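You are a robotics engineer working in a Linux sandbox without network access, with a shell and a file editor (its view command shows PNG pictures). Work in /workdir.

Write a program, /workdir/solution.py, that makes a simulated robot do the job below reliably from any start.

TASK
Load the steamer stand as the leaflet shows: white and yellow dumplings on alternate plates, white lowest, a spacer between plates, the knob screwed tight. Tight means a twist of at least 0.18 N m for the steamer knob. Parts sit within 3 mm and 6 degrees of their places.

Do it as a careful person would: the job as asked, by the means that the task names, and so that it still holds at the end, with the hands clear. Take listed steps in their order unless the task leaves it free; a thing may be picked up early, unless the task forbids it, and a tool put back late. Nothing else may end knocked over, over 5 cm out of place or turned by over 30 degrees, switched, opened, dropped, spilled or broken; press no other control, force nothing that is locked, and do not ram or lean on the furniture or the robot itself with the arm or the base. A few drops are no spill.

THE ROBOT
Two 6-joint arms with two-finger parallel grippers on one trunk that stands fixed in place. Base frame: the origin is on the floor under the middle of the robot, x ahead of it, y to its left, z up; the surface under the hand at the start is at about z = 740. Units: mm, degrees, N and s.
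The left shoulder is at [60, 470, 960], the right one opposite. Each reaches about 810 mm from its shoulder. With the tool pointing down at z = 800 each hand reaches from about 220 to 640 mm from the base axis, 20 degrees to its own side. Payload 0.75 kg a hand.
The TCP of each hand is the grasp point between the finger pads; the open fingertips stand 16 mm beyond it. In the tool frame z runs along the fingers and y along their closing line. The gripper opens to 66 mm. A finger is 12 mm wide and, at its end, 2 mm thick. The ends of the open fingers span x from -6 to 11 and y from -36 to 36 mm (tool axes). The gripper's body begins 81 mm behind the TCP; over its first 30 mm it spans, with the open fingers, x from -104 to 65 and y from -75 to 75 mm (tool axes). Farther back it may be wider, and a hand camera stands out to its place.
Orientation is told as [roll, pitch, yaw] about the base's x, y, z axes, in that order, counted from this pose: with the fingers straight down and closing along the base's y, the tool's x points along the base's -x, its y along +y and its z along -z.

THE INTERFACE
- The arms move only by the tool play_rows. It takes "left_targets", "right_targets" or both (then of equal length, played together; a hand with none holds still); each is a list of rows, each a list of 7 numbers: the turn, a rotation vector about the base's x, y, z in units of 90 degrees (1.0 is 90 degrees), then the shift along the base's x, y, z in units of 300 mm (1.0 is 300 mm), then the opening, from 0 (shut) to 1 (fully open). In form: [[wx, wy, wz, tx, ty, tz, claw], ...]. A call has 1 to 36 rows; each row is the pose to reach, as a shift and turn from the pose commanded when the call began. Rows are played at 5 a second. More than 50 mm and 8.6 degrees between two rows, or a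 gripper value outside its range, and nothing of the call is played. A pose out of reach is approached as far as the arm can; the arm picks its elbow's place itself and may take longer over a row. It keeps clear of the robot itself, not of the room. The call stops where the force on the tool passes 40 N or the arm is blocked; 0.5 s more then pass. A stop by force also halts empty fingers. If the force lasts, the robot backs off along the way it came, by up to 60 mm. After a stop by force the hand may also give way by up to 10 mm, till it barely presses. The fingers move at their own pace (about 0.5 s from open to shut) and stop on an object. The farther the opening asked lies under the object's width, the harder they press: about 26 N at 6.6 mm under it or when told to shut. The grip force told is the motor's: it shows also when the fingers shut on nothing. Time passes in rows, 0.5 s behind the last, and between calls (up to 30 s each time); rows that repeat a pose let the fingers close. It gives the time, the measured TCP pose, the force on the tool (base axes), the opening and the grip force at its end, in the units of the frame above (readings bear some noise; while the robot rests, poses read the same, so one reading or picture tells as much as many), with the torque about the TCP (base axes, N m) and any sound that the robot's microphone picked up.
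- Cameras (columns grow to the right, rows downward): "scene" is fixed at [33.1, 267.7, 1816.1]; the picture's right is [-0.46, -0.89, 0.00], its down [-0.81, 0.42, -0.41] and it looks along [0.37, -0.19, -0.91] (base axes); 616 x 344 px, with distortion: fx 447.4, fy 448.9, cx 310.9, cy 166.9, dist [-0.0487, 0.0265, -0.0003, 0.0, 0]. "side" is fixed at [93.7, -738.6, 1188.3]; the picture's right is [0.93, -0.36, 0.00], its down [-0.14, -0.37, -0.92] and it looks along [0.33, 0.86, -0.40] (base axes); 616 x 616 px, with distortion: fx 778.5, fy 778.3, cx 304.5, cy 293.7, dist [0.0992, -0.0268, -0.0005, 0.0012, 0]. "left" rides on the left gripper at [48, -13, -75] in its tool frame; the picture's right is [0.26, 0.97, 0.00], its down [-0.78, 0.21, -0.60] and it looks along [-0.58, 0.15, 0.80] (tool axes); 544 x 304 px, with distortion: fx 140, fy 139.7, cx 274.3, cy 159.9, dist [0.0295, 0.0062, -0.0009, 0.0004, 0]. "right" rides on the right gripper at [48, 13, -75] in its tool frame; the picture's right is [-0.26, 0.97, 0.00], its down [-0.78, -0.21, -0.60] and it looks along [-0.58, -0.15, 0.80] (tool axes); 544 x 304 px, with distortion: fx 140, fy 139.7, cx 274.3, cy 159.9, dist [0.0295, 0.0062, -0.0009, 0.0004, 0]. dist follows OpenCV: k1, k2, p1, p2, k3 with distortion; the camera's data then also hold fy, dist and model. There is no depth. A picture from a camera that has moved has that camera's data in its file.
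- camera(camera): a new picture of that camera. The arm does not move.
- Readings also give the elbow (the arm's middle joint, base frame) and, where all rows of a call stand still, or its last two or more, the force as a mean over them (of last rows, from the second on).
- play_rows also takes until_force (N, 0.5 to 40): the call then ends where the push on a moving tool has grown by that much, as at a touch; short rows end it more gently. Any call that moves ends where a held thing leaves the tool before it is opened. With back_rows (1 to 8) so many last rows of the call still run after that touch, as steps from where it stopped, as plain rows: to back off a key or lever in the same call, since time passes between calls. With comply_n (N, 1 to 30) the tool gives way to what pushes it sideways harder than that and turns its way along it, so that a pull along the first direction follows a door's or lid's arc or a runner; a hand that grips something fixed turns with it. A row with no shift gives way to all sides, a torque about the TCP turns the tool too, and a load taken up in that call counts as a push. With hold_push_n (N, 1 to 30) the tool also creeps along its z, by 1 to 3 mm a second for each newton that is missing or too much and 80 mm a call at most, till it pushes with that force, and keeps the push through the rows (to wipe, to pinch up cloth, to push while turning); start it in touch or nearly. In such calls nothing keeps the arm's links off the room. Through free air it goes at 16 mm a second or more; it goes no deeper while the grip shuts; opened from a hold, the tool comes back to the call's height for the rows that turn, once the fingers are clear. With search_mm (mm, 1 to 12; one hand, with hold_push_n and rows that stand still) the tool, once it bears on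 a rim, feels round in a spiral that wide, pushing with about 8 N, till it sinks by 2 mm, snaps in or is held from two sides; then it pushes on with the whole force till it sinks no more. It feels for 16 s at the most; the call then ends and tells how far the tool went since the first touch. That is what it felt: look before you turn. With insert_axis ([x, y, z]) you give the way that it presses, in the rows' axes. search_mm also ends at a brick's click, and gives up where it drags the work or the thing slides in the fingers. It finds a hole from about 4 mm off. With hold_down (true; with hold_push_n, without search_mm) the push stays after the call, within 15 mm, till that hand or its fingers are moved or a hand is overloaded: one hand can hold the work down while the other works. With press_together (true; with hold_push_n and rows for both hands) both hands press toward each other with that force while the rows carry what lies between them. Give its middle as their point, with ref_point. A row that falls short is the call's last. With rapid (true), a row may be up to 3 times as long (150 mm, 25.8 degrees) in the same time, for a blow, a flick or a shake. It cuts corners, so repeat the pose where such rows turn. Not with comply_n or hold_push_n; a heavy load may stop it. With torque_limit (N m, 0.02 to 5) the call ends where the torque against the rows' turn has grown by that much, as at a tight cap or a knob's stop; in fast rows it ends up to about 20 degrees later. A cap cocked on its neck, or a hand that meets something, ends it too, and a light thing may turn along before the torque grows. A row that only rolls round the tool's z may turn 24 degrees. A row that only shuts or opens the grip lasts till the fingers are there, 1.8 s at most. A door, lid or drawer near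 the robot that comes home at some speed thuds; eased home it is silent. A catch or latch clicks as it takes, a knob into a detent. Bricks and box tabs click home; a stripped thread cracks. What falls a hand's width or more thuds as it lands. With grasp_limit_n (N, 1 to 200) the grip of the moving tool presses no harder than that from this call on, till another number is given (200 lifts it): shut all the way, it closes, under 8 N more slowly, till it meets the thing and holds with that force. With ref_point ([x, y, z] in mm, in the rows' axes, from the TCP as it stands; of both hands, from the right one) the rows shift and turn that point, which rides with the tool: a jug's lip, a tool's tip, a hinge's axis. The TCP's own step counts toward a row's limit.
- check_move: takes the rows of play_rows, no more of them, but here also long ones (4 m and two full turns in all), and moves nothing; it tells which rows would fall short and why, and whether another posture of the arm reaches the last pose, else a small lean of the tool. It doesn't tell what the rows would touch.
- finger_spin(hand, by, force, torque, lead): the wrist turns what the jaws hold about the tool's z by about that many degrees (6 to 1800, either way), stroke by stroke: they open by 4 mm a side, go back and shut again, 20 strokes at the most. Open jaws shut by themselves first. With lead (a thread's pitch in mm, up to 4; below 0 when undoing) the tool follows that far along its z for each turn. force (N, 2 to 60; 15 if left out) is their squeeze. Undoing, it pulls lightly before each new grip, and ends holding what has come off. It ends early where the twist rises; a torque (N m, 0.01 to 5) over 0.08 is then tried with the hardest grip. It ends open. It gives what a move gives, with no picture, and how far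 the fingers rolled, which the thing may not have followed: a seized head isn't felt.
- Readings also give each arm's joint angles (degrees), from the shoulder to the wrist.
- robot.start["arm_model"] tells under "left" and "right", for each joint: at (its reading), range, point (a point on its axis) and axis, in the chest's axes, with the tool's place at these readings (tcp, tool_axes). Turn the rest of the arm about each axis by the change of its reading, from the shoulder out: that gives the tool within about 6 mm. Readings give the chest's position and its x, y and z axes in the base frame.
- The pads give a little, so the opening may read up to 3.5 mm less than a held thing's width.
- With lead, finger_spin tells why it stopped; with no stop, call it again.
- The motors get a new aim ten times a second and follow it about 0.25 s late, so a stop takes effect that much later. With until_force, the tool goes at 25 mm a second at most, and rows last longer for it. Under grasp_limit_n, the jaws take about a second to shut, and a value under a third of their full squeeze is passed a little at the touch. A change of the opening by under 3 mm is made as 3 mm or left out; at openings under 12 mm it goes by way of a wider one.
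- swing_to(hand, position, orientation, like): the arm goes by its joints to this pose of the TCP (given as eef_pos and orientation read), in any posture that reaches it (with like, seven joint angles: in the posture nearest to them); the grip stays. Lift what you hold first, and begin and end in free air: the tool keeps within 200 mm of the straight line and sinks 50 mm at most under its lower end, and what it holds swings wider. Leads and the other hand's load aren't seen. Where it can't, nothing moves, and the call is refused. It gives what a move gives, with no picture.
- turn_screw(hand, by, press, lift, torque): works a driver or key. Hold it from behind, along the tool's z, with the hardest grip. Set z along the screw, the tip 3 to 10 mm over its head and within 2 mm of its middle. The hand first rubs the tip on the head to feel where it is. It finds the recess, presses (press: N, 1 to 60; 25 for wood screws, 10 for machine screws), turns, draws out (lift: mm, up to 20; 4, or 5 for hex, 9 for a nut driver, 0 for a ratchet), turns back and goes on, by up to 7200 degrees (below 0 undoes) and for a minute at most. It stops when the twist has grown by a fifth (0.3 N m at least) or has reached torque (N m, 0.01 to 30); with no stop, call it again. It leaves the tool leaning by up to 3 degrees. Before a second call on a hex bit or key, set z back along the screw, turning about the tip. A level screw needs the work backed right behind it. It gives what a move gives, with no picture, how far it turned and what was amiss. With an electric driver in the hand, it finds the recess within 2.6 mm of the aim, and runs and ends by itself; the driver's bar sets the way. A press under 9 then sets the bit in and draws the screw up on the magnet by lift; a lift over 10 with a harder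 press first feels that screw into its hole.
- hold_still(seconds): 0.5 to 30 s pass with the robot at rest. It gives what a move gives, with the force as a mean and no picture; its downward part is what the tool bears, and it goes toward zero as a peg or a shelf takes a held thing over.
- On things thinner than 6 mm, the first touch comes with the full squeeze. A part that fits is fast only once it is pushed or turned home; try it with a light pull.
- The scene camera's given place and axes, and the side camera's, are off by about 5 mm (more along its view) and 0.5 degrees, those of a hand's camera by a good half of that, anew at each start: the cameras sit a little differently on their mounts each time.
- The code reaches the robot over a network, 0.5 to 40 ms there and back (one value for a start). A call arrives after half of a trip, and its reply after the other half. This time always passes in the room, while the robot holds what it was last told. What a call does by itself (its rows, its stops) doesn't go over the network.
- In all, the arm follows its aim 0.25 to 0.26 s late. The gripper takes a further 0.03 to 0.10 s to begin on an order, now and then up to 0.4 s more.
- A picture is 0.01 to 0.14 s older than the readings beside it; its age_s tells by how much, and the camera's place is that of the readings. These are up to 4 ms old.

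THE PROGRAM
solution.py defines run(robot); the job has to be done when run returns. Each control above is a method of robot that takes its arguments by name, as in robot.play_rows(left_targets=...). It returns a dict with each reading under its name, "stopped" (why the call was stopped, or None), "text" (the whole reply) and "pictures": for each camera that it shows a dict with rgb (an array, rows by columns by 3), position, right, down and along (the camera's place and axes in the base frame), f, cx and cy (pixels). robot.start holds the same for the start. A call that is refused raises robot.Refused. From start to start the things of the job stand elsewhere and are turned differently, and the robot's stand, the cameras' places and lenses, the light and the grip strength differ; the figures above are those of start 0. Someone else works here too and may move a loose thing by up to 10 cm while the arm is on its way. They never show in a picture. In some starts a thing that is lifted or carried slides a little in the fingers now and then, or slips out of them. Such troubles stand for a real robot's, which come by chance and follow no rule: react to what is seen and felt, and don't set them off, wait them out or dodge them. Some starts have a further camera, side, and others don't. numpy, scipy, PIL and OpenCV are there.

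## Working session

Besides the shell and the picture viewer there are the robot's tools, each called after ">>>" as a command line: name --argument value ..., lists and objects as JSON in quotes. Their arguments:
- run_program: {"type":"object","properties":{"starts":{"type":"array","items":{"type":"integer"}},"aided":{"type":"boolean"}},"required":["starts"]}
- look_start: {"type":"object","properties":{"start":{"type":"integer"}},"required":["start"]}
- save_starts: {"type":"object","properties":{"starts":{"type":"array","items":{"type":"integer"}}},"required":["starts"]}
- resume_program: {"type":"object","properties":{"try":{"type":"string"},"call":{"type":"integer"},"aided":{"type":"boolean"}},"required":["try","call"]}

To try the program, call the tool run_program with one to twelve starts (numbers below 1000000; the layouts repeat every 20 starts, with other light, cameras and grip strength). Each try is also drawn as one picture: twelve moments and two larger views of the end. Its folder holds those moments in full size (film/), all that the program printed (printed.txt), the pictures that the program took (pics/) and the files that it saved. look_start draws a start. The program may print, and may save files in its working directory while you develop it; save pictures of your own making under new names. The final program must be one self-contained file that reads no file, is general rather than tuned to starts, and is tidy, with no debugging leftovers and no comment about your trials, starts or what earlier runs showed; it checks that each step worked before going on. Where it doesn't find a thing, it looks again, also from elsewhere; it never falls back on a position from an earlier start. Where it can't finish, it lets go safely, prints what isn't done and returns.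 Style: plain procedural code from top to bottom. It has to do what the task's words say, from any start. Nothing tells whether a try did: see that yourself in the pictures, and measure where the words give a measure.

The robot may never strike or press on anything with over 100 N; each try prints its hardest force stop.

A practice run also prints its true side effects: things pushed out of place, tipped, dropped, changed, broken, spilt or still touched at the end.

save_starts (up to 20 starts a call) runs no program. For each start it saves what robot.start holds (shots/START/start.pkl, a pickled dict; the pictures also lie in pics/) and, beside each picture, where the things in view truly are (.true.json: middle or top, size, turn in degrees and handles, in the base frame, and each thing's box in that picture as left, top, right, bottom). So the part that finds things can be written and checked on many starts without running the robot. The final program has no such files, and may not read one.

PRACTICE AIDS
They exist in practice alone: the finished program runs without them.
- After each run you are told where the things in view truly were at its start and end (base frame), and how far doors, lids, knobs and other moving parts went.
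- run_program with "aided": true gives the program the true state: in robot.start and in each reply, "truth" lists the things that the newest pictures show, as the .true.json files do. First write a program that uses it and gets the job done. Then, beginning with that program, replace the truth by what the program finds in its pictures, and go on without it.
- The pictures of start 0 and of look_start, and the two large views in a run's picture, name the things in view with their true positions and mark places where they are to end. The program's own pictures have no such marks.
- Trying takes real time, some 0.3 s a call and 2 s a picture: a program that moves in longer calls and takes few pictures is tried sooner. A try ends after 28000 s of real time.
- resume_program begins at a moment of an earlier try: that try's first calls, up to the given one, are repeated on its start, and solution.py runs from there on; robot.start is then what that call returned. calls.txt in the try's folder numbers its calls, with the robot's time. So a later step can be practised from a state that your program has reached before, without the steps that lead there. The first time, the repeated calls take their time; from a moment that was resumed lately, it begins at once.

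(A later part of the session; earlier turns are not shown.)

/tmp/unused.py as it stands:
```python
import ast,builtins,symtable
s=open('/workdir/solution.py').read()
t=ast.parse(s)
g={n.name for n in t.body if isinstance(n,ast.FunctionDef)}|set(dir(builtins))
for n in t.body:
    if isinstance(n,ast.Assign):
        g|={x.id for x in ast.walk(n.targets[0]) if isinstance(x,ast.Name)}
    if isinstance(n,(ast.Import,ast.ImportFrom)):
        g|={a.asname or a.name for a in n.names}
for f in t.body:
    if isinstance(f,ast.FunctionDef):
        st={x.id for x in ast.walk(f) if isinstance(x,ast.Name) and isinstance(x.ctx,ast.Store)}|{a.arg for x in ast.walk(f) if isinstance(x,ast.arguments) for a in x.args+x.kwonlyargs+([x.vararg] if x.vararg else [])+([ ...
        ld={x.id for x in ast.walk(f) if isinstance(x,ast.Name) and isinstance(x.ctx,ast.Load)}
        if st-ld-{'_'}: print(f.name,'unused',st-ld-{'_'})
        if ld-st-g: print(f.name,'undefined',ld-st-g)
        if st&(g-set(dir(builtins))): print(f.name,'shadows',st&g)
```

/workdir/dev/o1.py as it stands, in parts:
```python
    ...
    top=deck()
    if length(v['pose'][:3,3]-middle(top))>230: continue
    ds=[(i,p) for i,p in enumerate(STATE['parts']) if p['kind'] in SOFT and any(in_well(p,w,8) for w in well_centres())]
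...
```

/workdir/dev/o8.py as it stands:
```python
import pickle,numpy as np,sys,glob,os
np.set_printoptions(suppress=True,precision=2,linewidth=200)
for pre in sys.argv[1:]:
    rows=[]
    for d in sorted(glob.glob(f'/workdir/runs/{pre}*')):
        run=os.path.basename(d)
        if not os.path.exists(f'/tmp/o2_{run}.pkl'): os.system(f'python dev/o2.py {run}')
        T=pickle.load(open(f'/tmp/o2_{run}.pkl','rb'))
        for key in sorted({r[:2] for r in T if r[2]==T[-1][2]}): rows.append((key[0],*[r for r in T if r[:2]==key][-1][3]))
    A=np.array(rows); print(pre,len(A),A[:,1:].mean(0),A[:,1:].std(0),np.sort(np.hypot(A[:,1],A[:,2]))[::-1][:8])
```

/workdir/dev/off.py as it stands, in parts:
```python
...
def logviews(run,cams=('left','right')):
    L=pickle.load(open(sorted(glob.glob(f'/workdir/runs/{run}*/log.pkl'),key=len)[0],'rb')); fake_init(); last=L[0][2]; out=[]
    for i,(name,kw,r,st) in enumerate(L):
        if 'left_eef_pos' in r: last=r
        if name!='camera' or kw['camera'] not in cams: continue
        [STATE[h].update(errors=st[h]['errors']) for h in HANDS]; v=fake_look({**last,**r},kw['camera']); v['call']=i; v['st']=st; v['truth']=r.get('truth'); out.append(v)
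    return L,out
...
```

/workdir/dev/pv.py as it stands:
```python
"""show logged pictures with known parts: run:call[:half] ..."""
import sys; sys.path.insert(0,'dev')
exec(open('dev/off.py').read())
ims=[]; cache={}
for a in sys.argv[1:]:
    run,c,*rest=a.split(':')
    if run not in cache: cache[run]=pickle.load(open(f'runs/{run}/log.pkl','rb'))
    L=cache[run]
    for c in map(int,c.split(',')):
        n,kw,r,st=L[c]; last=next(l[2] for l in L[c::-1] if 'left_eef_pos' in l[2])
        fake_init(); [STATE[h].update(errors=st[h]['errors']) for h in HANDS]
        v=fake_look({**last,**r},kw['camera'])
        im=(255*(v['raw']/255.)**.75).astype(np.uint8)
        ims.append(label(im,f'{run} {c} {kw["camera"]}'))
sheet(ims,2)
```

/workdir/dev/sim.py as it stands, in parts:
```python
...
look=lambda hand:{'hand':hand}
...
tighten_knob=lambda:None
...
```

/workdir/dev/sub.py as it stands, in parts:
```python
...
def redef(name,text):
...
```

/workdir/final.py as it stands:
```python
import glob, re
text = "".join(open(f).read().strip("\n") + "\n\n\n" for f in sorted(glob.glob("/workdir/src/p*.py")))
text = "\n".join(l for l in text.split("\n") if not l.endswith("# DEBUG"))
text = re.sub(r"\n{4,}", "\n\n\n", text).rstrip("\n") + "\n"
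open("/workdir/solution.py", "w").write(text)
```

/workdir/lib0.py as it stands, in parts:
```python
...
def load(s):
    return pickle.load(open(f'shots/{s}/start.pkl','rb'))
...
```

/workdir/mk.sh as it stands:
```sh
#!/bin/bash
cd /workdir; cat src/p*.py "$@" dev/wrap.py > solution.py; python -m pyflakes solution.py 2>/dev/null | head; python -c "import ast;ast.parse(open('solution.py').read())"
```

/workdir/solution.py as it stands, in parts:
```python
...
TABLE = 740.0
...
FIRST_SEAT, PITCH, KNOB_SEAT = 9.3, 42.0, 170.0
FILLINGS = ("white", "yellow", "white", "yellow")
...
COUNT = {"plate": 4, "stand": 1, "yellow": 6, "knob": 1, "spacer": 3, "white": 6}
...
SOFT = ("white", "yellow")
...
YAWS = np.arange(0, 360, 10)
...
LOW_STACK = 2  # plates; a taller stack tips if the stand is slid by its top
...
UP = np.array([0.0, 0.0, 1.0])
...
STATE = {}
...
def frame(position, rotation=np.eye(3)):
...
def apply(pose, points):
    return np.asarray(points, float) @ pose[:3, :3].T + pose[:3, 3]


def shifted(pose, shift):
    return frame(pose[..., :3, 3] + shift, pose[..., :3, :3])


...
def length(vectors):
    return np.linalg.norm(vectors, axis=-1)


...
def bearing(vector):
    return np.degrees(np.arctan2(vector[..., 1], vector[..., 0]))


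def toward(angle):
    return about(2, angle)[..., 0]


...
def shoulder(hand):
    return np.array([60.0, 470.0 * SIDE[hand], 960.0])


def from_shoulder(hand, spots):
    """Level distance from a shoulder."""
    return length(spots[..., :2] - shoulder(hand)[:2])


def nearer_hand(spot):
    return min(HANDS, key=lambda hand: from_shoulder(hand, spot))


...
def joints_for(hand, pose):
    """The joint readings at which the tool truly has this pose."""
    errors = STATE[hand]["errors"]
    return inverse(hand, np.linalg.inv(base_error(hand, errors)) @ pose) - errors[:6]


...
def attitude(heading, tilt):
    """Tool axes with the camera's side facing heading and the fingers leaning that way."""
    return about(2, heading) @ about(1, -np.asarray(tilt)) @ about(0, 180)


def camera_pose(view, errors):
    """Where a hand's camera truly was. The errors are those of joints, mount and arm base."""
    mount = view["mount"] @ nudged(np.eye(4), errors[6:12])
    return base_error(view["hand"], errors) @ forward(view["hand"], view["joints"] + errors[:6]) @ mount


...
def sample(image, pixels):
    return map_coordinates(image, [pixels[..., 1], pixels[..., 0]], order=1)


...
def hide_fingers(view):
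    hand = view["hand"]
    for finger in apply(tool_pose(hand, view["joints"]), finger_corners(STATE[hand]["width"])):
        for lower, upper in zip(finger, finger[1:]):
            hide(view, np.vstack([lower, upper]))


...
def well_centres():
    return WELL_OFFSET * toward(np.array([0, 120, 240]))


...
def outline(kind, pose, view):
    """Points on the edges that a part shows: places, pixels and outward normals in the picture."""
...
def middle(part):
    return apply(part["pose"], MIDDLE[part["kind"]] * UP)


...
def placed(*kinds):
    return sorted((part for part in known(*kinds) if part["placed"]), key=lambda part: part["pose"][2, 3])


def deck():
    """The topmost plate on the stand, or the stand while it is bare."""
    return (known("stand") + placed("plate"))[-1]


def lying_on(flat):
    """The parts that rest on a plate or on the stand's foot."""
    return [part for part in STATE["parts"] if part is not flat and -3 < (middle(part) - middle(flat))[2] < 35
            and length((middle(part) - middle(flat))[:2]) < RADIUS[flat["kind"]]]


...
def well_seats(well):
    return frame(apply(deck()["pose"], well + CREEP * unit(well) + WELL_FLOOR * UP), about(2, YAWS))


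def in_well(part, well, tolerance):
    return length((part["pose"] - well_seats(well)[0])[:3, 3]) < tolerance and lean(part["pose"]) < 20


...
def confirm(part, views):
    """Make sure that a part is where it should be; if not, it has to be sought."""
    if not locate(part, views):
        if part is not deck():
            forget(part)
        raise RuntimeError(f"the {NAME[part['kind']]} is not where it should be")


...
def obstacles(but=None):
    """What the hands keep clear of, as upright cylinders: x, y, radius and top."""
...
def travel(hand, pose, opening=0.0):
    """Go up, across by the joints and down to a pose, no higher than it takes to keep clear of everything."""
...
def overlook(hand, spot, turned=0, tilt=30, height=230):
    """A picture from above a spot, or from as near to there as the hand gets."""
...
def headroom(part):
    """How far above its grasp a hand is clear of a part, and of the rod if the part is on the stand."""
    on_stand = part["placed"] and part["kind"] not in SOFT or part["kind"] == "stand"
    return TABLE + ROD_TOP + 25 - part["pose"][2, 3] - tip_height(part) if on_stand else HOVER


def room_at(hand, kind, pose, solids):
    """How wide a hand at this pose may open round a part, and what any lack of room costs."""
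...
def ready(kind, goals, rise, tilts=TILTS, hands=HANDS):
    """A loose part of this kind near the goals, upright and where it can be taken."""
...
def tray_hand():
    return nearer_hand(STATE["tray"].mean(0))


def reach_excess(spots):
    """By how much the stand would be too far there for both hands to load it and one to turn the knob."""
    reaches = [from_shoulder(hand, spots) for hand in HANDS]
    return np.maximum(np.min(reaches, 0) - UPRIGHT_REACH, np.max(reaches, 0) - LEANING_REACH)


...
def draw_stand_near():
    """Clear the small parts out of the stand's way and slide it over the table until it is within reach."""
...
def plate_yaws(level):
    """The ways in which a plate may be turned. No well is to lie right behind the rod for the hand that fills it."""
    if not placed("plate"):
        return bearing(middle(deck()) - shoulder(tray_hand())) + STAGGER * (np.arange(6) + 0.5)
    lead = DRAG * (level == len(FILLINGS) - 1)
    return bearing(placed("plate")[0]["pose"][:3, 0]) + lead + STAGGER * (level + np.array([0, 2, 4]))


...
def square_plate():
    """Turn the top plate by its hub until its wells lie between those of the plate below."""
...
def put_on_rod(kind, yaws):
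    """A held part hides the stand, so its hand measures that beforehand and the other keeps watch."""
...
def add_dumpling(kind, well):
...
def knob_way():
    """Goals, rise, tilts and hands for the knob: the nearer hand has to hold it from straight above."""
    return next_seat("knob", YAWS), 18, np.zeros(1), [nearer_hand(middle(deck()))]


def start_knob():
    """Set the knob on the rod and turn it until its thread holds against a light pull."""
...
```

>>> run_program --starts '[96,92,83,89,90,99]' --aided true

```text
start 96: the program ran to its end; ended at 1196 s after 825 calls; force stops 0; side effects: none; picture: runs/042_start96/film.png
truly, at the start (base frame, mm): steamer stand middle [419.0, 24.0, 826.0], turned -93.0 degrees; steamer plate middle [266.0, 225.0, 754.0], turned -90.0 degrees; white dumpling middle [309.0, -120.0, 759.0], turned 23.0 degrees; white dumpling middle [307.0, -180.0, 759.0], turned 49.0 degrees; white dumpling middle [303.0, -236.0, 759.0], turned -53.0 degrees; brass spacer middle [265.0, 65.0, 750.0], turned 23.0 degrees; steamer plate middle [454.0, 226.0, 754.0], turned -71.0 degrees; yellow dumpling middle [422.0, -124.0, 759.0], turned 1.0 degrees; yellow dumpling middle [420.0, -181.0, 759.0], turned -159.0 degrees; yellow dumpling middle [419.0, -240.0, 759.0], turned 121.0 degrees; brass spacer middle [316.0, 69.0, 750.0], turned -115.0 degrees; steamer plate middle [266.0, 405.0, 754.0], turned -40.0 degrees; white dumpling middle [366.0, -123.0, 759.0], turned -124.0 degrees; white dumpling middle [363.0, -179.0, 759.0], turned 11.0 degrees; white dumpling middle [360.0, -236.0, 759.0], turned 50.0 degrees; brass spacer middle [222.0, -9.0, 750.0], turned -61.0 degrees
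truly, at the end (base frame, mm): steamer stand middle [378.0, 46.0, 826.0], turned -96.0 degrees; steamer plate middle [378.0, 46.0, 805.0], turned -6.0 degrees; white dumpling middle [342.0, 69.0, 768.0], turned 109.0 degrees; white dumpling middle [417.0, 63.0, 852.0], turned 131.0 degrees; white dumpling middle [373.0, 3.0, 852.0], turned 27.0 degrees; brass spacer middle [378.0, 46.0, 830.0], turned 26.0 degrees; steamer plate middle [378.0, 46.0, 763.0], turned -65.0 degrees; yellow dumpling middle [382.0, 89.0, 810.0], turned 27.0 degrees; yellow dumpling middle [338.0, 28.0, 810.0], turned -114.0 degrees; yellow dumpling middle [412.0, 21.0, 894.0], turned -114.0 degrees; brass spacer middle [378.0, 46.0, 788.0], turned -82.0 degrees; steamer plate middle [378.0, 46.0, 847.0], turned 175.0 degrees; white dumpling middle [418.0, 63.0, 768.0], turned -147.0 degrees; white dumpling middle [374.0, 2.0, 768.0], turned 56.0 degrees; white dumpling middle [341.0, 71.0, 852.0], turned 136.0 degrees; brass spacer middle [378.0, 46.0, 872.0], turned 47.0 degrees
The steamer is loaded and its knob is tight.
calls 826 pics 160 cpu 74

start 92: the program ran to its end; ended at 1166 s after 792 calls; force stops 0; side effects: none; picture: runs/042_start92/film.png
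truly, at the start (base frame, mm): steamer stand middle [472.0, 29.0, 826.0], turned -101.0 degrees; steamer plate middle [366.0, 225.0, 754.0], turned -90.0 degrees; white dumpling middle [384.0, -237.0, 759.0], turned 54.0 degrees; white dumpling middle [413.0, -289.0, 759.0], turned 80.0 degrees; white dumpling middle [438.0, -340.0, 759.0], turned -23.0 degrees; brass spacer middle [294.0, 20.0, 750.0], turned -74.0 degrees; steamer plate middle [548.0, 225.0, 754.0], turned -65.0 degrees; yellow dumpling middle [483.0, -183.0, 759.0], turned 31.0 degrees; yellow dumpling middle [511.0, -232.0, 759.0], turned -128.0 degrees; yellow dumpling middle [539.0, -284.0, 759.0], turned 152.0 degrees; brass spacer middle [319.0, 100.0, 750.0], turned 70.0 degrees; steamer plate middle [366.0, 436.0, 754.0], turned -41.0 degrees; white dumpling middle [434.0, -210.0, 759.0], turned -93.0 degrees; white dumpling middle [461.0, -260.0, 759.0], turned 41.0 degrees; white dumpling middle [488.0, -311.0, 759.0], turned 81.0 degrees; brass spacer middle [361.0, 50.0, 750.0], turned -103.0 degrees
truly, at the end (base frame, mm): steamer stand middle [392.0, -66.0, 826.0], turned -104.0 degrees; steamer plate middle [393.0, -67.0, 847.0], turned 168.0 degrees; white dumpling middle [360.0, -38.0, 768.0], turned 101.0 degrees; white dumpling middle [433.0, -54.0, 852.0], turned 156.0 degrees; white dumpling middle [383.0, -108.0, 852.0], turned 54.0 degrees; brass spacer middle [392.0, -67.0, 830.0], turned -109.0 degrees; steamer plate middle [392.0, -67.0, 805.0], turned -132.0 degrees; yellow dumpling middle [401.0, -26.0, 810.0], turned -92.0 degrees; yellow dumpling middle [351.0, -78.0, 810.0], turned -111.0 degrees; yellow dumpling middle [423.0, -96.0, 894.0], turned 177.0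 degrees; brass spacer middle [392.0, -67.0, 872.0], turned 119.0 degrees; steamer plate middle [392.0, -66.0, 763.0], turned 168.0 degrees; white dumpling middle [433.0, -52.0, 768.0], turned -86.0 degrees; white dumpling middle [382.0, -109.0, 768.0], turned 39.0 degrees; white dumpling middle [360.0, -37.0, 852.0], turned 137.0 degrees; brass spacer middle [392.0, -66.0, 788.0], turned -65.0 degrees
The steamer is loaded and its knob is tight.
calls 793 pics 166 cpu 70

start 83: the program ran to its end; ended at 1293 s after 857 calls; force stops 0; side effects: none; picture: runs/042_start83/film.png
truly, at the start (base frame, mm): steamer stand middle [459.0, 15.0, 826.0], turned -108.0 degrees; steamer plate middle [298.0, 212.0, 754.0], turned -95.0 degrees; white dumpling middle [381.0, -208.0, 759.0], turned 30.0 degrees; white dumpling middle [386.0, -268.0, 759.0], turned 56.0 degrees; white dumpling middle [390.0, -325.0, 759.0], turned -46.0 degrees; brass spacer middle [267.0, 94.0, 750.0], turned -78.0 degrees; steamer plate middle [498.0, 225.0, 754.0], turned -65.0 degrees; yellow dumpling middle [494.0, -199.0, 759.0], turned 8.0 degrees; yellow dumpling middle [499.0, -255.0, 759.0], turned -152.0 degrees; yellow dumpling middle [505.0, -314.0, 759.0], turned 128.0 degrees; brass spacer middle [305.0, 35.0, 750.0], turned -87.0 degrees; steamer plate middle [308.0, 422.0, 754.0], turned -37.0 degrees; white dumpling middle [438.0, -204.0, 759.0], turned -117.0 degrees; white dumpling middle [442.0, -260.0, 759.0], turned 18.0 degrees; white dumpling middle [446.0, -318.0, 759.0], turned 57.0 degrees; brass spacer middle [262.0, 25.0, 750.0], turned -99.0 degrees
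truly, at the end (base frame, mm): steamer stand middle [414.0, -75.0, 826.0], turned -116.0 degrees; steamer plate middle [414.0, -75.0, 889.0], turned -14.0 degrees; white dumpling middle [383.0, -45.0, 768.0], turned 74.0 degrees; white dumpling middle [456.0, -62.0, 852.0], turned -164.0 degrees; white dumpling middle [383.0, -45.0, 852.0], turned 9.0 degrees; brass spacer middle [415.0, -75.0, 872.0], turned -103.0 degrees; steamer plate middle [414.0, -75.0, 805.0], turned -135.0 degrees; yellow dumpling middle [425.0, -34.0, 810.0], turned -105.0 degrees; yellow dumpling middle [372.0, -87.0, 810.0], turned -138.0 degrees; yellow dumpling middle [444.0, -106.0, 894.0], turned 172.0 degrees; brass spacer middle [414.0, -76.0, 788.0], turned -53.0 degrees; steamer plate middle [415.0, -75.0, 847.0], turned 167.0 degrees; white dumpling middle [455.0, -63.0, 768.0], turned -110.0 degrees; white dumpling middle [404.0, -117.0, 768.0], turned -20.0 degrees; white dumpling middle [404.0, -117.0, 852.0], turned 137.0 degrees; brass spacer middle [415.0, -75.0, 830.0], turned -129.0 degrees
Mishap: the white dumpling is not where it should be.
Mishap: the fingers missed the white dumpling.
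The steamer is loaded and its knob is tight.
calls 858 pics 180 cpu 95

start 89: the program ran to its end; ended at 1188 s after 798 calls; force stops 0; side effects: none; picture: runs/042_start89/film.png
truly, at the start (base frame, mm): steamer stand middle [419.0, -40.0, 826.0], turned -98.0 degrees; steamer plate middle [308.0, 171.0, 754.0], turned -93.0 degrees; white dumpling middle [363.0, -259.0, 759.0], turned 14.0 degrees; white dumpling middle [352.0, -317.0, 759.0], turned 40.0 degrees; white dumpling middle [340.0, -373.0, 759.0], turned -62.0 degrees; brass spacer middle [245.0, 16.0, 750.0], turned -65.0 degrees; steamer plate middle [498.0, 175.0, 754.0], turned -65.0 degrees; yellow dumpling middle [475.0, -279.0, 759.0], turned -8.0 degrees; yellow dumpling middle [464.0, -335.0, 759.0], turned -167.0 degrees; yellow dumpling middle [454.0, -393.0, 759.0], turned 112.0 degrees; brass spacer middle [311.0, -23.0, 750.0], turned -105.0 degrees; steamer plate middle [316.0, 355.0, 754.0], turned -37.0 degrees; white dumpling middle [419.0, -270.0, 759.0], turned -132.0 degrees; white dumpling middle [408.0, -325.0, 759.0], turned 2.0 degrees; white dumpling middle [397.0, -381.0, 759.0], turned 42.0 degrees; brass spacer middle [340.0, -149.0, 750.0], turned 95.0 degrees
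truly, at the end (base frame, mm): steamer stand middle [437.0, -97.0, 826.0], turned -99.0 degrees; steamer plate middle [437.0, -97.0, 889.0], turned -16.0 degrees; white dumpling middle [408.0, -66.0, 768.0], turned 76.0 degrees; white dumpling middle [478.0, -84.0, 852.0], turned 129.0 degrees; white dumpling middle [408.0, -66.0, 852.0], turned 24.0 degrees; brass spacer middle [438.0, -97.0, 872.0], turned -97.0 degrees; steamer plate middle [438.0, -97.0, 805.0], turned -136.0 degrees; yellow dumpling middle [450.0, -54.0, 810.0], turned 11.0 degrees; yellow dumpling middle [396.0, -106.0, 810.0], turned -128.0 degrees; yellow dumpling middle [468.0, -128.0, 894.0], turned 179.0 degrees; brass spacer middle [438.0, -97.0, 830.0], turned -126.0 degrees; steamer plate middle [438.0, -98.0, 763.0], turned 164.0 degrees; white dumpling middle [480.0, -86.0, 768.0], turned -103.0 degrees; white dumpling middle [425.0, -139.0, 768.0], turned -19.0 degrees; white dumpling middle [427.0, -139.0, 852.0], turned -20.0 degrees; brass spacer middle [438.0, -97.0, 788.0], turned 134.0 degrees
Mishap: no hand gets at the knob.
The steamer is loaded and its knob is tight.
calls 799 pics 162 cpu 75

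start 90: the program ran to its end; ended at 1115 s after 756 calls; force stops 0; side effects: none; picture: runs/042_start90/film.png
truly, at the start (base frame, mm): steamer stand middle [572.0, 56.0, 826.0], turned -89.0 degrees; steamer plate middle [416.0, 275.0, 754.0], turned -90.0 degrees; white dumpling middle [498.0, -120.0, 759.0], turned 15.0 degrees; white dumpling middle [487.0, -179.0, 759.0], turned 41.0 degrees; white dumpling middle [475.0, -234.0, 759.0], turned -62.0 degrees; brass spacer middle [339.0, 162.0, 750.0], turned -101.0 degrees; steamer plate middle [605.0, 241.0, 754.0], turned -66.0 degrees; yellow dumpling middle [609.0, -140.0, 759.0], turned -7.0 degrees; yellow dumpling middle [599.0, -196.0, 759.0], turned -167.0 degrees; yellow dumpling middle [589.0, -254.0, 759.0], turned 113.0 degrees; brass spacer middle [441.0, 122.0, 750.0], turned -91.0 degrees; steamer plate middle [413.0, 476.0, 754.0], turned -38.0 degrees; white dumpling middle [553.0, -131.0, 759.0], turned -132.0 degrees; white dumpling middle [542.0, -186.0, 759.0], turned 2.0 degrees; white dumpling middle [532.0, -242.0, 759.0], turned 42.0 degrees; brass spacer middle [368.0, 96.0, 750.0], turned -101.0 degrees
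truly, at the end (base frame, mm): steamer stand middle [384.0, -46.0, 826.0], turned -90.0 degrees; steamer plate middle [384.0, -45.0, 763.0], turned 171.0 degrees; white dumpling middle [424.0, -30.0, 768.0], turned 52.0 degrees; white dumpling middle [349.0, -17.0, 768.0], turned 69.0 degrees; white dumpling middle [376.0, -87.0, 768.0], turned -24.0 degrees; brass spacer middle [384.0, -46.0, 872.0], turned -62.0 degrees; steamer plate middle [384.0, -46.0, 847.0], turned -68.0 degrees; yellow dumpling middle [417.0, -73.0, 810.0], turned 41.0 degrees; yellow dumpling middle [392.0, -2.0, 810.0], turned -177.0 degrees; yellow dumpling middle [342.0, -60.0, 810.0], turned 123.0 degrees; brass spacer middle [384.0, -45.0, 830.0], turned -133.0 degrees; steamer plate middle [384.0, -45.0, 805.0], turned -130.0 degrees; white dumpling middle [424.0, -29.0, 852.0], turned -114.0 degrees; white dumpling middle [350.0, -18.0, 852.0], turned 31.0 degrees; white dumpling middle [378.0, -87.0, 852.0], turned 70.0 degrees; brass spacer middle [385.0, -46.0, 788.0], turned -153.0 degrees
The steamer is loaded and its knob is tight.
calls 757 pics 152 cpu 72

start 99: the program ran to its end; ended at 1312 s after 933 calls; force stops 0; side effects: none; picture: runs/042_start99/film.png
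truly, at the start (base frame, mm): steamer stand middle [514.0, 45.0, 826.0], turned -102.0 degrees; steamer plate middle [360.0, 263.0, 754.0], turned -92.0 degrees; white dumpling middle [371.0, -128.0, 759.0], turned 4.0 degrees; white dumpling middle [349.0, -184.0, 759.0], turned 30.0 degrees; white dumpling middle [328.0, -237.0, 759.0], turned -72.0 degrees; brass spacer middle [382.0, 66.0, 750.0], turned -129.0 degrees; steamer plate middle [547.0, 264.0, 754.0], turned -70.0 degrees; yellow dumpling middle [476.0, -169.0, 759.0], turned -18.0 degrees; yellow dumpling middle [456.0, -222.0, 759.0], turned -177.0 degrees; yellow dumpling middle [436.0, -277.0, 759.0], turned 102.0 degrees; brass spacer middle [384.0, 112.0, 750.0], turned -93.0 degrees; steamer plate middle [353.0, 468.0, 754.0], turned -40.0 degrees; white dumpling middle [423.0, -149.0, 759.0], turned -142.0 degrees; white dumpling middle [403.0, -202.0, 759.0], turned -8.0 degrees; white dumpling middle [382.0, -255.0, 759.0], turned 32.0 degrees; brass spacer middle [390.0, -32.0, 750.0], turned -83.0 degrees
truly, at the end (base frame, mm): steamer stand middle [332.0, 13.0, 826.0], turned -106.0 degrees; steamer plate middle [333.0, 13.0, 763.0], turned -59.0 degrees; white dumpling middle [369.0, 38.0, 768.0], turned -44.0 degrees; white dumpling middle [332.0, -31.0, 768.0], turned 16.0 degrees; white dumpling middle [295.0, 33.0, 852.0], turned 24.0 degrees; brass spacer middle [332.0, 13.0, 788.0], turned -131.0 degrees; steamer plate middle [332.0, 13.0, 805.0], turned -119.0 degrees; yellow dumpling middle [331.0, 55.0, 810.0], turned -12.0 degrees; yellow dumpling middle [371.0, -8.0, 810.0], turned 168.0 degrees; yellow dumpling middle [372.0, -7.0, 894.0], turned 28.0 degrees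; brass spacer middle [333.0, 13.0, 872.0], turned -72.0 degrees; steamer plate middle [333.0, 13.0, 847.0], turned -180.0 degrees; white dumpling middle [294.0, 34.0, 768.0], turned -117.0 degrees; white dumpling middle [369.0, 35.0, 852.0], turned 57.0 degrees; white dumpling middle [332.0, -30.0, 852.0], turned -12.0 degrees; brass spacer middle [333.0, 13.0, 830.0], turned -79.0 degrees
The steamer is loaded and its knob is tight.
calls 934 pics 181 cpu 78
```

```bash
cd /workdir && python final.py; python dev/o4.py 042 | grep -v gauge; python dev/o8.py 042; for d in runs/042*; do echo -n "$d "; grep -E "stagger|off by|Mishap" $d/trace.txt | tr -d '[]' | awk '/stagger/{printf "S%.1f ",$2} /off by/{printf "%.1f ", sqrt($3*$3+$4*$4)} /Mishap/{printf "M "}'; grep screwed $d/trace.txt | tail -1 | cut -c1-25; done; grep -B4 -A5 "Mishap" runs/042_start89/trace.txt | cut -c1-130; echo; grep -B3 -A1 "Mishap" runs/042_start83/trace.txt | cut -c1-130
```

```text
first 72 off [-0.14 -0.04] [0.69 0.69] miss [-0.06  0.01] [0.46 0.37] z 0.86 0.89 off-miss [0.53 0.58] share<1.3,1.8 0.81 0.96
again 9 off [-0.16 -0.52] [0.61 0.52] miss [ 0.12 -0.05] [0.48 0.55] z 1.23 1.21 off-miss [0.25 0.4 ] share<1.3,1.8 0.89 1.0
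042 45 [ 0.39 -0.07] [0.89 0.97] [3.26 2.31 2.04 1.96 1.87 1.84 1.84 1.81]
runs/042_start83 1.2 1.7 0.4 0.3 1.0 0.5 2.3 0.8 M M 1.7 0.5 0.5 0.4 0.1 1.3 0.4   screwed 1884 0.38 0.33 
runs/042_start89 M 0.7 0.7 0.4 1.4 0.9 1.2 0.7 0.8 0.3 S-8.7 0.2 0.2 1.0   screwed 1874 0.34 0.30 
runs/042_start90 1.2 1.4 1.3 0.5 0.3 1.4 0.3 0.6 0.5 0.7 1.1 0.5   screwed 1875 0.34 0.29 
runs/042_start92 0.2 0.7 1.1 0.9 0.8 0.4 S4.6 0.3 0.6 0.9 1.1 0.3 0.9   screwed 1875 0.32 0.27 
runs/042_start96 0.3 1.7 1.4 0.6 S-11.9 0.5 0.4 0.1 0.7 1.1 0.4 1.5 0.7 0.1 0.2   screwed 1877 0.34 0.30 
runs/042_start99 2.0 1.2 2.3 1.1 1.0 1.3 1.2 0.9 1.1 0.9 1.5 1.2 S-8.1 S-7.2 0.6 0.9 1.4 1.0   screwed 1891 0.40 0.34 
== take knob 52 right head 88 tilt 30
  locate 54 right knob [ 268.06 -121.99  748.79] [-0.24  0.26] yaw -91.9 score 0.89 share 0.86 lean 78
== take knob 55 right head 88 tilt 20
  locate 56 right knob [ 268.56 -122.5   753.44] [ 0.5  -0.51] yaw 90.8 score 0.90 share 0.92 lean 90
Mishap: no hand gets at the knob.
  locate 67 right knob [ 268.62 -122.56  753.67] [ 0.06 -0.06] yaw -2.9 score 0.90 share 0.96 lean 90
  locate 67 left spacer [309.6  -20.73 739.85] [-0.1  -0.37] yaw -0.0 score 0.92 share 0.82 
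  locate 67 right white [ 364.3  -256.61  743.15] [ 1.33 -1.13] yaw 0.0 score 0.80 share 0.69 
== take knob 68 right head -93 tilt 20
  locate 70 right knob [ 268.59 -122.12  753.47] [-0.03  0.44] yaw -2.6 score 0.91 share 0.91 lean 90

  brass 21
== take white 466 right head -60 tilt 30
  locate 468 right white [ 384.79 -272.08  743.28] [ 1.78 -2.98] yaw 0.0 score 0.20 share 0.35 
Mishap: the white dumpling is not where it should be.
  locate 479 right plate [414.52 -70.15 833.21] [-1.01 -0.94] yaw -99.8 score 0.58 share 0.65 
--
== take white 492 right head -56 tilt -40
  locate 495 right white [ 383.59 -273.38  771.91] [-0.31 -1.66] yaw 123.9 score 0.67 share 0.53 lean 156
  width 0.0
Mishap: the fingers missed the white dumpling.
  locate 511 right yellow [ 500.35 -315.86  743.66] [ 0.02 -0.13] yaw 0.0 score 0.95 share 0.98 
```

```bash
cd /workdir && python - <<'E'
import pickle,numpy as np,glob
np.set_printoptions(suppress=True,precision=1,linewidth=200)
for f in glob.glob('/tmp/o2_042*'):
    T=pickle.load(open(f,'rb'))
    for key in sorted({r[:2] for r in T if r[2]==T[-1][2] and np.hypot(*r[3])>2.25}):
        out=[];last=None
        for r in T:
            if r[:2]==key and (r[7],tuple(r[3]))!=last:
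                last=(r[7],tuple(r[3])); out.append("%d%s"%(r[2],r[3])); a=r[4]
        print(f[-7:],key[0],'%.0f'%a,' '.join(out))
E
grep -E "== take (white|plate)|off by|locate.*white|stagger" runs/042_start99/trace.txt | head -24 | cut -c1-105 | grep -v -E "74[0-9]\.[0-9 ]+\]"; python dev/pv.py 042_start83:468
```

```text
t99.pkl 0 32 230[ 2.3 -0.4] 253[-0.3  1.2] 284[1.7 3.6] 298[1.5 4.3] 313[1.7 2.9] 797[1.7 2.9] 800[1.7 2.9] 806[1.7 2.9] 823[1.3 3. ] 857[2.7 3.3] 918[2.2 2.4]
t83.pkl 3 318 694[ 1.  -1.1] 713[ 0.2 -1.7] 735[ 0.2 -1.7] 741[ 0.2 -1.7] 769[ 0.2 -1.6] 797[ 0.2 -1.6] 814[ 0.8 -1.6] 841[-0.6 -2.2]
== take plate 143 left head -140 tilt 47
== take white 201 left head -50 tilt 42
  locate 230 left white [374.84  31.35 752.74] [1.95 0.43] yaw -49.9 score 0.95 share 1.00 
  off by [1.95 0.43]
== take white 231 left head -90 tilt 20
  locate 234 left white [374.94  31.01 752.75] [ 0.11 -0.33] yaw -49.9 score 0.95 share 1.00 
  locate 253 left white [371.85  31.18 752.75] [-1.17  0.05] yaw -50.2 score 0.95 share 1.00 
  off by [-1.17  0.05]
== take white 254 right head -70 tilt 0
  locate 284 right white [294.48  27.55 752.76] [-2.27 -0.53] yaw 22.9 score 0.90 share 0.82 
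  off by [-2.27 -0.53]
== take white 285 left head -10 tilt 10
  locate 289 left white [294.15  28.1  752.72] [-0.33  0.55] yaw 22.9 score 0.93 share 0.84 
  locate 313 left white [295.73  28.28 752.75] [-1.13 -0.01] yaw 30.8 score 0.94 share 0.87 
  off by [-1.13 -0.01]
== take white 314 right head 130 tilt 30
  locate 340 right white [338.18 -35.48 752.74] [-0.83 -0.5 ] yaw -10.1 score 0.94 share 1.00 
  off by [-0.83 -0.5 ]
== take plate 345 left head -70 tilt 47
  off by [-0.27 -1.29]
  off by [1.16 0.44]
```

View /workdir/v/a.png

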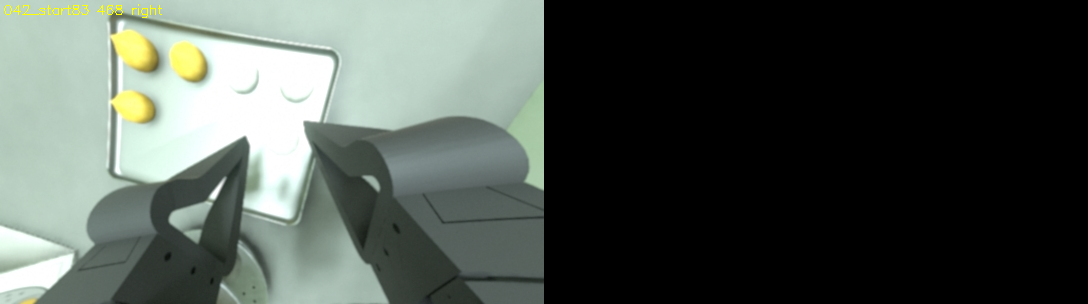

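```bash
cd /workdir && sed -i 's/middle(top))>230/middle(top))>340/' dev/o1.py && ls runs | grep -E "^04[12]" | xargs -P2 -n1 python dev/o1.py; python - <<'E'
import pickle,numpy as np,glob
np.set_printoptions(suppress=True,precision=2,linewidth=200)
rows=[]
for f in glob.glob('/tmp/o1_04[12]*'):
    M=pickle.load(open(f,'rb'))
    for r in M:
        same=[q for q in M if q[0]==r[0] and abs((q[1]-r[1]+180)%360-180)<30 and not q[3]]
        if r[3] and same and same[-1][2]<r[2]:
            eye=r[5]+[43,0,0]
            rows.append((r[0],np.hypot(*eye[:2]),eye[2],r[6],r[7],r[8],np.hypot(*(r[4]-same[-1][4])[:2]),np.hypot(r[4][0]-.5,r[4][1])))
A=np.array(rows)
for l in range(4):
    for name,m in (('low',A[:,2]<175),('high',A[:,2]>=175)):
        B=A[m&(A[:,0]==l)&(A[:,1]<90)]
        G=B[(B[:,3]>.8)&(B[:,4]>.7)&(B[:,5]<.4)]
        if len(G): print(l,name,len(B),'good',len(G),'diff pct',np.percentile(G[:,6],[50,90,100]),'off>2.2:',(G[:,7]>2.2).sum(),' all',np.percentile(B[:,6],[50,90,100]),'sig',np.median(B[:,5]).round(2),'minscore',B[:,4].min().round(2))
E
awk '/locate 468/{f=1} f{print; n++} n>12{exit}' runs/042_start83/trace.txt | cut -c1-150; sed -n '/^def examine/,/^def /p;/^def attitude/,/^def /p;/^def travel/,/^def /p;/^def forget/,/^def /p' solution.py
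```

```text
0 low 62 good 17 diff pct [0.36 0.64 2.84] off>2.2: 1  all [ 0.45  2.64 10.51] sig 0.17 minscore 0.32
0 high 36 good 36 diff pct [0.33 0.78 3.  ] off>2.2: 1  all [0.33 0.78 3.  ] sig 0.26 minscore 0.84
1 low 56 good 51 diff pct [0.28 0.65 0.93] off>2.2: 0  all [0.32 0.68 0.93] sig 0.14 minscore 0.19
1 high 39 good 39 diff pct [0.28 0.55 0.9 ] off>2.2: 0  all [0.28 0.55 0.9 ] sig 0.23 minscore 0.96
2 low 56 good 17 diff pct [0.39 0.79 1.06] off>2.2: 0  all [ 0.44  1.07 10.52] sig 0.17 minscore 0.29
2 high 45 good 44 diff pct [0.34 0.97 1.55] off>2.2: 1  all [0.34 0.97 1.55] sig 0.21 minscore 0.89
3 low 298 good 214 diff pct [0.46 1.02 1.83] off>2.2: 0  all [ 0.52  1.21 10.6 ] sig 0.14 minscore 0.0
  locate 468 right white [ 384.79 -272.08  743.28] [ 1.78 -2.98] yaw 0.0 score 0.20 share 0.35 
Mishap: the white dumpling is not where it should be.
  locate 479 right plate [414.52 -70.15 833.21] [-1.01 -0.94] yaw -99.8 score 0.58 share 0.65 
  locate 479 right white [ 385.53 -325.65  743.49] [-0.84  0.01] yaw 0.0 score 0.66 share 0.69 
  find white (382,-270,758)0.64L15 (381,-269,754)0.54L8 (381,-268,754)0.53L16
  examine 487 white 4 [ 382.41 -269.48  740.83] 743.6 [ 384.5  -268.44  760.16] lean 156 head -57 best 1.51 up 1.48 score 0.50
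== take white 488 right head -57 tilt -50
  locate 491 right white [ 383.9  -271.72  772.02] [ 2.29 -7.7 ] yaw 124.0 score 0.47 share 0.24 lean 156
== take white 492 right head -56 tilt -40
  locate 495 right white [ 383.59 -273.38  771.91] [-0.31 -1.66] yaw 123.9 score 0.67 share 0.53 lean 156
  width 0.0
Mishap: the fingers missed the white dumpling.
  locate 511 right yellow [ 500.35 -315.86  743.66] [ 0.02 -0.13] yaw 0.0 score 0.95 share 0.98 
def attitude(heading, tilt):
    """Tool axes with the camera's side facing heading and the fingers leaning that way."""
    return about(2, heading) @ about(1, -np.asarray(tilt)) @ about(0, 180)


def camera_pose(view, errors):
def forget(part):
    STATE["parts"] = [other for other in STATE["parts"] if other is not part]


def placed(*kinds):
def travel(hand, pose, opening=0.0):
    """Go up, across by the joints and down to a pose, no higher than it takes to keep clear of everything."""
    arm = STATE[hand]
    points = gripper_points(hand, *np.linspace(arm["width"], opening, 3))
    if arm["holds"]:
        points = np.vstack([points, apply(arm["grip"], part_points(arm["holds"]))])
    ends = np.array([tool_pose(hand), pose])
    solids = obstacles(arm["holds"])
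    routes = []
    for level in np.arange(ends[:, 2, 3].min(), max(ends[:, 2, 3].max() + 1, TABLE + 340), 20):
        rises = np.maximum(level - ends[:, 2, 3], 0)
        stops = np.clip(joints_for(hand, shifted(ends, np.outer(rises, UP))), JOINT_LOW, JOINT_HIGH)
        stops[0, 5] = arm["joints"][5] + wrapped(stops[0, 5] - arm["joints"][5])
        way = tool_pose(hand, np.linspace(*stops, 40))
        # Where the arm does not reach this high above an end, that leg runs aslant.
        legs = [straight(end, top)[2:] for end, top in zip(ends, way[[0, -1]]) if apart(end, top) > 4]
        nearness = crowding(np.concatenate([way, *legs]), points, solids, 12).max()
        routes.append((nearness + 0.001 * level, nearness, rises, stops))
        if nearness < 0.1:
            break
    _, nearness, rises, stops = min(routes, key=lambda route: route[0] + (route[1] > 0.9))
    require(nearness < 1 or not arm["holds"], "there is no free way for the hand and what it holds")
    pace = 32 if arm["holds"] else 44
    if rises[0] > 5:
        glide(hand, tool_pose(hand, stops[0]), pace)
    arm["opening"] = opening
    follow(hand, [arm["expected"], stops[1]], pace)
    if rises[1] > 5:
        glide(hand, pose, pace)


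def park(hand):
def examine(part):
    """Look at a small part closely from all sides, to tell just where it rests and which way up."""
    kind, spot = part["kind"], middle(part)
    part["doubtful"] = True
    views = [overlook(nearer_hand(spot), spot, turned, tilt, spot[2] - TABLE + 55)
             for turned, tilt in ((90, -15), (180, -25), (270, -15), (335, 5))]
    views = best_views(views, part, 4)
    found = len(views) > 1 and best_fit(views, kind, [part["pose"]], 6, True)
    if found:
        spot = footing(found)
        askew = abs(spot[2] - floor_under(spot)) > 4
        poses = resting(kind, spot if askew else np.r_[spot[:2], floor_under(spot)], ways_to_rest(kind))
        scores = np.array([np.mean([likeness(view, kind, pose) for view in views]) for pose in poses])
        scores += [STABLE.get(round(lean(pose)), 0) for pose in poses]
        found = best_fit(views, kind, [poses[scores.argmax()]], 4, askew)
        # From close by, the views may disagree by some pixels though each of them shows the part well.
        if found["score"] < 0.43 and (kind in SOFT or scores.max() < 0.52):
            forget(part)
            raise RuntimeError(f"the {NAME[kind]} is not where it seemed to be")
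        part["pose"] = straightened(found)
    part["doubtful"] = False


def likeness(view, kind, pose):
```

```bash
cd /workdir && sed -n '/^def overlook/,/^def /p' solution.py; cat > dev/o9.py <<'E'
import sys,re; exec(open('/workdir/dev/off.py').read())
run=sys.argv[1]
num=lambda s:[float(x) for x in re.findall(r'-?\d+\.?\d*',s)]
ls=open(f'/workdir/runs/{run}/trace.txt').read().splitlines()
ev=[num(b) for a,b in zip(ls,ls[1:]) if a.startswith('== take white') and b.startswith('  locate')]
L,V=logviews(run); V={v['call']:v for v in V}; out=[]
for e in ev:
    if e[3]>750: continue
    v=V[int(e[0])]; px=outline('white',frame(e[1:4]),v)[1]; g=sample(v['grey'],px)[sample(v['free'],px)>.99]
    if np.median(g)>235: out.append('%.2f:%d/%.2f'%(e[7],np.median(g),(g>250).mean()))
print(run[-8:],*out)
E
ls runs | grep -E "^04[012]" | xargs -P2 -n1 python dev/o9.py | awk 'NF>1'
```

```text
def overlook(hand, spot, turned=0, tilt=30, height=230):
    """A picture from above a spot, or from as near to there as the hand gets."""
    park(OTHER[hand])
    shifts = grid(400, 20).reshape(-1, 3)
    places = np.r_[spot[:2], TABLE + height] + np.vstack([shifts + rise * UP for rise in (0, 40, 80)])
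    places = places[np.argsort(length(places - np.r_[spot[:2], TABLE + height]))]
    poses = frame(places, attitude(bearing(places - shoulder(hand)) + SIDE[hand] * turned, tilt))
    points, solids = gripper_points(hand, FULL_OPENING), obstacles()
    for pose in poses[joint_margin(joints_for(hand, poses)) > 4]:
        if crowding([pose], points, solids, 15)[0] < 0.05:
            travel(hand, pose, FULL_OPENING)
            break
    return look(hand)


def tip_height(part):
start100 0.68:238/0.01
_start96 0.40:235/0.08
start100 0.71:236/0.10
_start83 0.46:243/0.23 0.37:235/0.03 0.62:235/0.02 0.20:254/0.94 0.45:235/0.37
```

```bash
cd /workdir && python - <<'E'
import sys; sys.path.insert(0,'dev'); from sub import sub, redef
sub('p7','''        travel(hand, shifted(grasp, headroom(part) * UP), room_at(hand, kind, grasp, obstacles(part))[0])
        confirm(part, [look(hand)])
''','''        above, opening = shifted(grasp, headroom(part) * UP), room_at(hand, kind, grasp, obstacles(part))[0]
        travel(hand, above, opening)
        view = look(hand)
        if kind == "white" and washed_out(view, part):
            view = overlook(hand, middle(part) + 110 * toward(bearing(shoulder(hand) - middle(part))), height=90)
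            travel(hand, above, opening)
        confirm(part, [view])
''')
sub('p2','''def edge_strength(view''','''def washed_out(view, part):
    """Whether glare has swallowed much of the part's outline."""
    return np.mean(sample(view["grey"], outline(part["kind"], part["pose"], view)[1]) > 245) > 0.4


def edge_strength(view''')
sub('p8','''def over_knob(hand''','''def fill_plate(kind):
    """Put a dumpling in each well. As one may be brushed while the next goes in, all are measured again."""
    plate = deck()
    for tolerance in (2.0, 2.3, 2.6):
        for well in sorted(well_centres(), key=lambda well: -from_shoulder(tray_hand(), apply(plate["pose"], well))):
            add_dumpling(kind, well)
        square_plate()
        view = overlook(nearer_hand(middle(plate)), middle(plate))
        confirm(plate, [view])
        filling = [part for part in lying_on(plate) if part["kind"] == kind and part["placed"]]
        for part in filling:
            confirm(part, [view])
            part["placed"] = any(in_well(part, well, tolerance) for well in well_centres())
            print("  recheck %.1f" % min(length((part["pose"] - well_seats(well)[0])[:3, 3]) for well in well_centres()))  # DEBUG
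        if all(part["placed"] for part in filling):
            return
    raise RuntimeError("the dumplings do not stay in the middle of their wells")


def over_knob(hand''')
redef('load_steamer','''
def stack_plates():
    """Put on what is still missing, in the leaflet's order."""
    if not placed("plate") or len(placed("plate")) <= LOW_STACK and reach_excess(middle(deck())) > 25:
        draw_stand_near()
    for level in range(max(len(placed("plate")) - 1, 0), len(FILLINGS)):
        if len(placed("plate")) == level:
            if level:
                # Once the stack is tall, no hand may get past it to fetch the knob.
                ready("knob", *knob_way())
            put_on_rod("plate", plate_yaws(level))
        if len(placed(*SOFT)) == 3 * level:
            square_plate()
        if len(placed("spacer")) == level < COUNT["spacer"]:
            put_on_rod("spacer", YAWS)
        fill_plate(FILLINGS[level])


def load_steamer():
    if not placed("knob"):
        stack_plates()
        start_knob()
    tighten_knob()
''')
E
cat > dev/o10.py <<'E'
import sys; exec(open('/workdir/dev/off.py').read())
L,V=logviews('042_start90'); v=[v for v in V if v['hand']=='right'][-1]; STATE.update(v['st']['full']); hand='right'
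STATE[hand]['width']=66
for level in range(4):
  for h in (230,260):
    c=np.array([390,-50,TABLE+FIRST_SEAT+42*level]); pose=frame([390,-50,TABLE+h],attitude(bearing(c-shoulder(hand)),30))
    w=dict(v,joints=joints_for(hand,pose),free=np.ones_like(v['free'])); w['pose']=camera_pose(w,STATE[hand]['errors']); hide_fingers(w)
    print(level,h,(w['pose'][:3,3]-c).round(),np.array([sample(w['free'],outline('white',frame(c+43*toward(a)+3.4*UP),w)[1]).mean() for a in range(0,360,15)]).min().round(2))
E
python dev/o10.py; sed -n '/^def lying_on/,/^def /p' solution.py; grep -n "^def \|^[a-z_]* *=" dev/sim.py | cut -c1-110 | head -30
```

```text
0 230 [ 14.  -5. 310.] 1.0
0 260 [ 14.  -5. 340.] 1.0
1 230 [ 14.  -5. 268.] 0.96
1 260 [ 14.  -5. 298.] 1.0
2 230 [ 14.  -5. 226.] 0.72
2 260 [ 14.  -5. 256.] 0.87
3 230 [ 14.  -5. 184.] 0.58
3 260 [ 14.  -5. 214.] 0.68
def lying_on(flat):
    """The parts that rest on a plate or on the stand's foot."""
    return [part for part in STATE["parts"] if part is not flat and -3 < (middle(part) - middle(flat))[2] < 35
            and length((middle(part) - middle(flat))[:2]) < RADIUS[flat["kind"]]]


def floor_under(spot):
5:def play(hand,path,**o):
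15:look=lambda hand:{'hand':hand}
16:locate=lambda *a:True
17:gauge=watch_stand=lambda *a:None
18:plate_depth=lambda h:0
19:best_fit=lambda *a:{'score':0}
20:brass_shows=lambda *a:True
21:tighten_knob=lambda:None
22:def setup(s):
```

```bash
cd /workdir && sed -i 's/^brass_shows=lambda \*a:True/brass_shows=lambda *a:True\nwashed_out=lambda *a:False/' dev/sim.py && python final.py && python /tmp/unused.py; awk 'length>120' solution.py; ./mk.sh; (timeout 560 python dev/sim.py 3 11 2>&1 | tail -3 | cut -c1-200) & timeout 560 python dev/sim.py 19 10 2>&1 | tail -3 | cut -c1-200; wait; rm -f runs/040*/log.pkl; cp -r src dev/src_043
```

```text
3 True [406.  -3.] [416. -73.] R533 st47 PL47 SP47 wh37 wh30 wh30 PL47 sp20 ye37 ye30 ye20 PL47 sp20 wh30 wh30 wh20 PL47 ye42 ye30 ye20 kn0 t11 [] []
11 True [ 508. -148.] [ 443. -103.] R530 SP30 st47 pl47 sp47 wh47 wh30 wh30 PL47 sp20 ye42 ye30 ye20 PL47 SP47 wh30 wh20 wh30 PL47 ye37 ye30 ye20 kn0 t9 [] []
19 True [514.  43.] [329.   8.] R548 KN30 SP20 sp37 sp30 ST47 PL47 sp47 wh37 wh0 wh30 PL47 SP20 ye30 ye20 ye20 PL30 sp30 wh30 wh30 wh30 PL30 ye30 ye20 ye10 KN0 t14 [] []
10 True [571.  61.] [376. -39.] R534 kn30 ST47 PL47 SP47 wh42 wh20 wh20 PL47 SP30 ye42 ye30 ye30 PL37 SP37 wh30 wh30 wh20 PL47 ye47 ye37 ye47 kn0 t10 [] []
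```

```bash
cd /workdir; diff -r src dev/src_043 && echo same; ./mk.sh; grep -c "def fill_plate\|def washed_out\|class Logged" solution.py; ls runs | tail -8
```

```text
same
3
041_start93
041_start96
042_start83
042_start89
042_start90
042_start92
042_start96
042_start99
```

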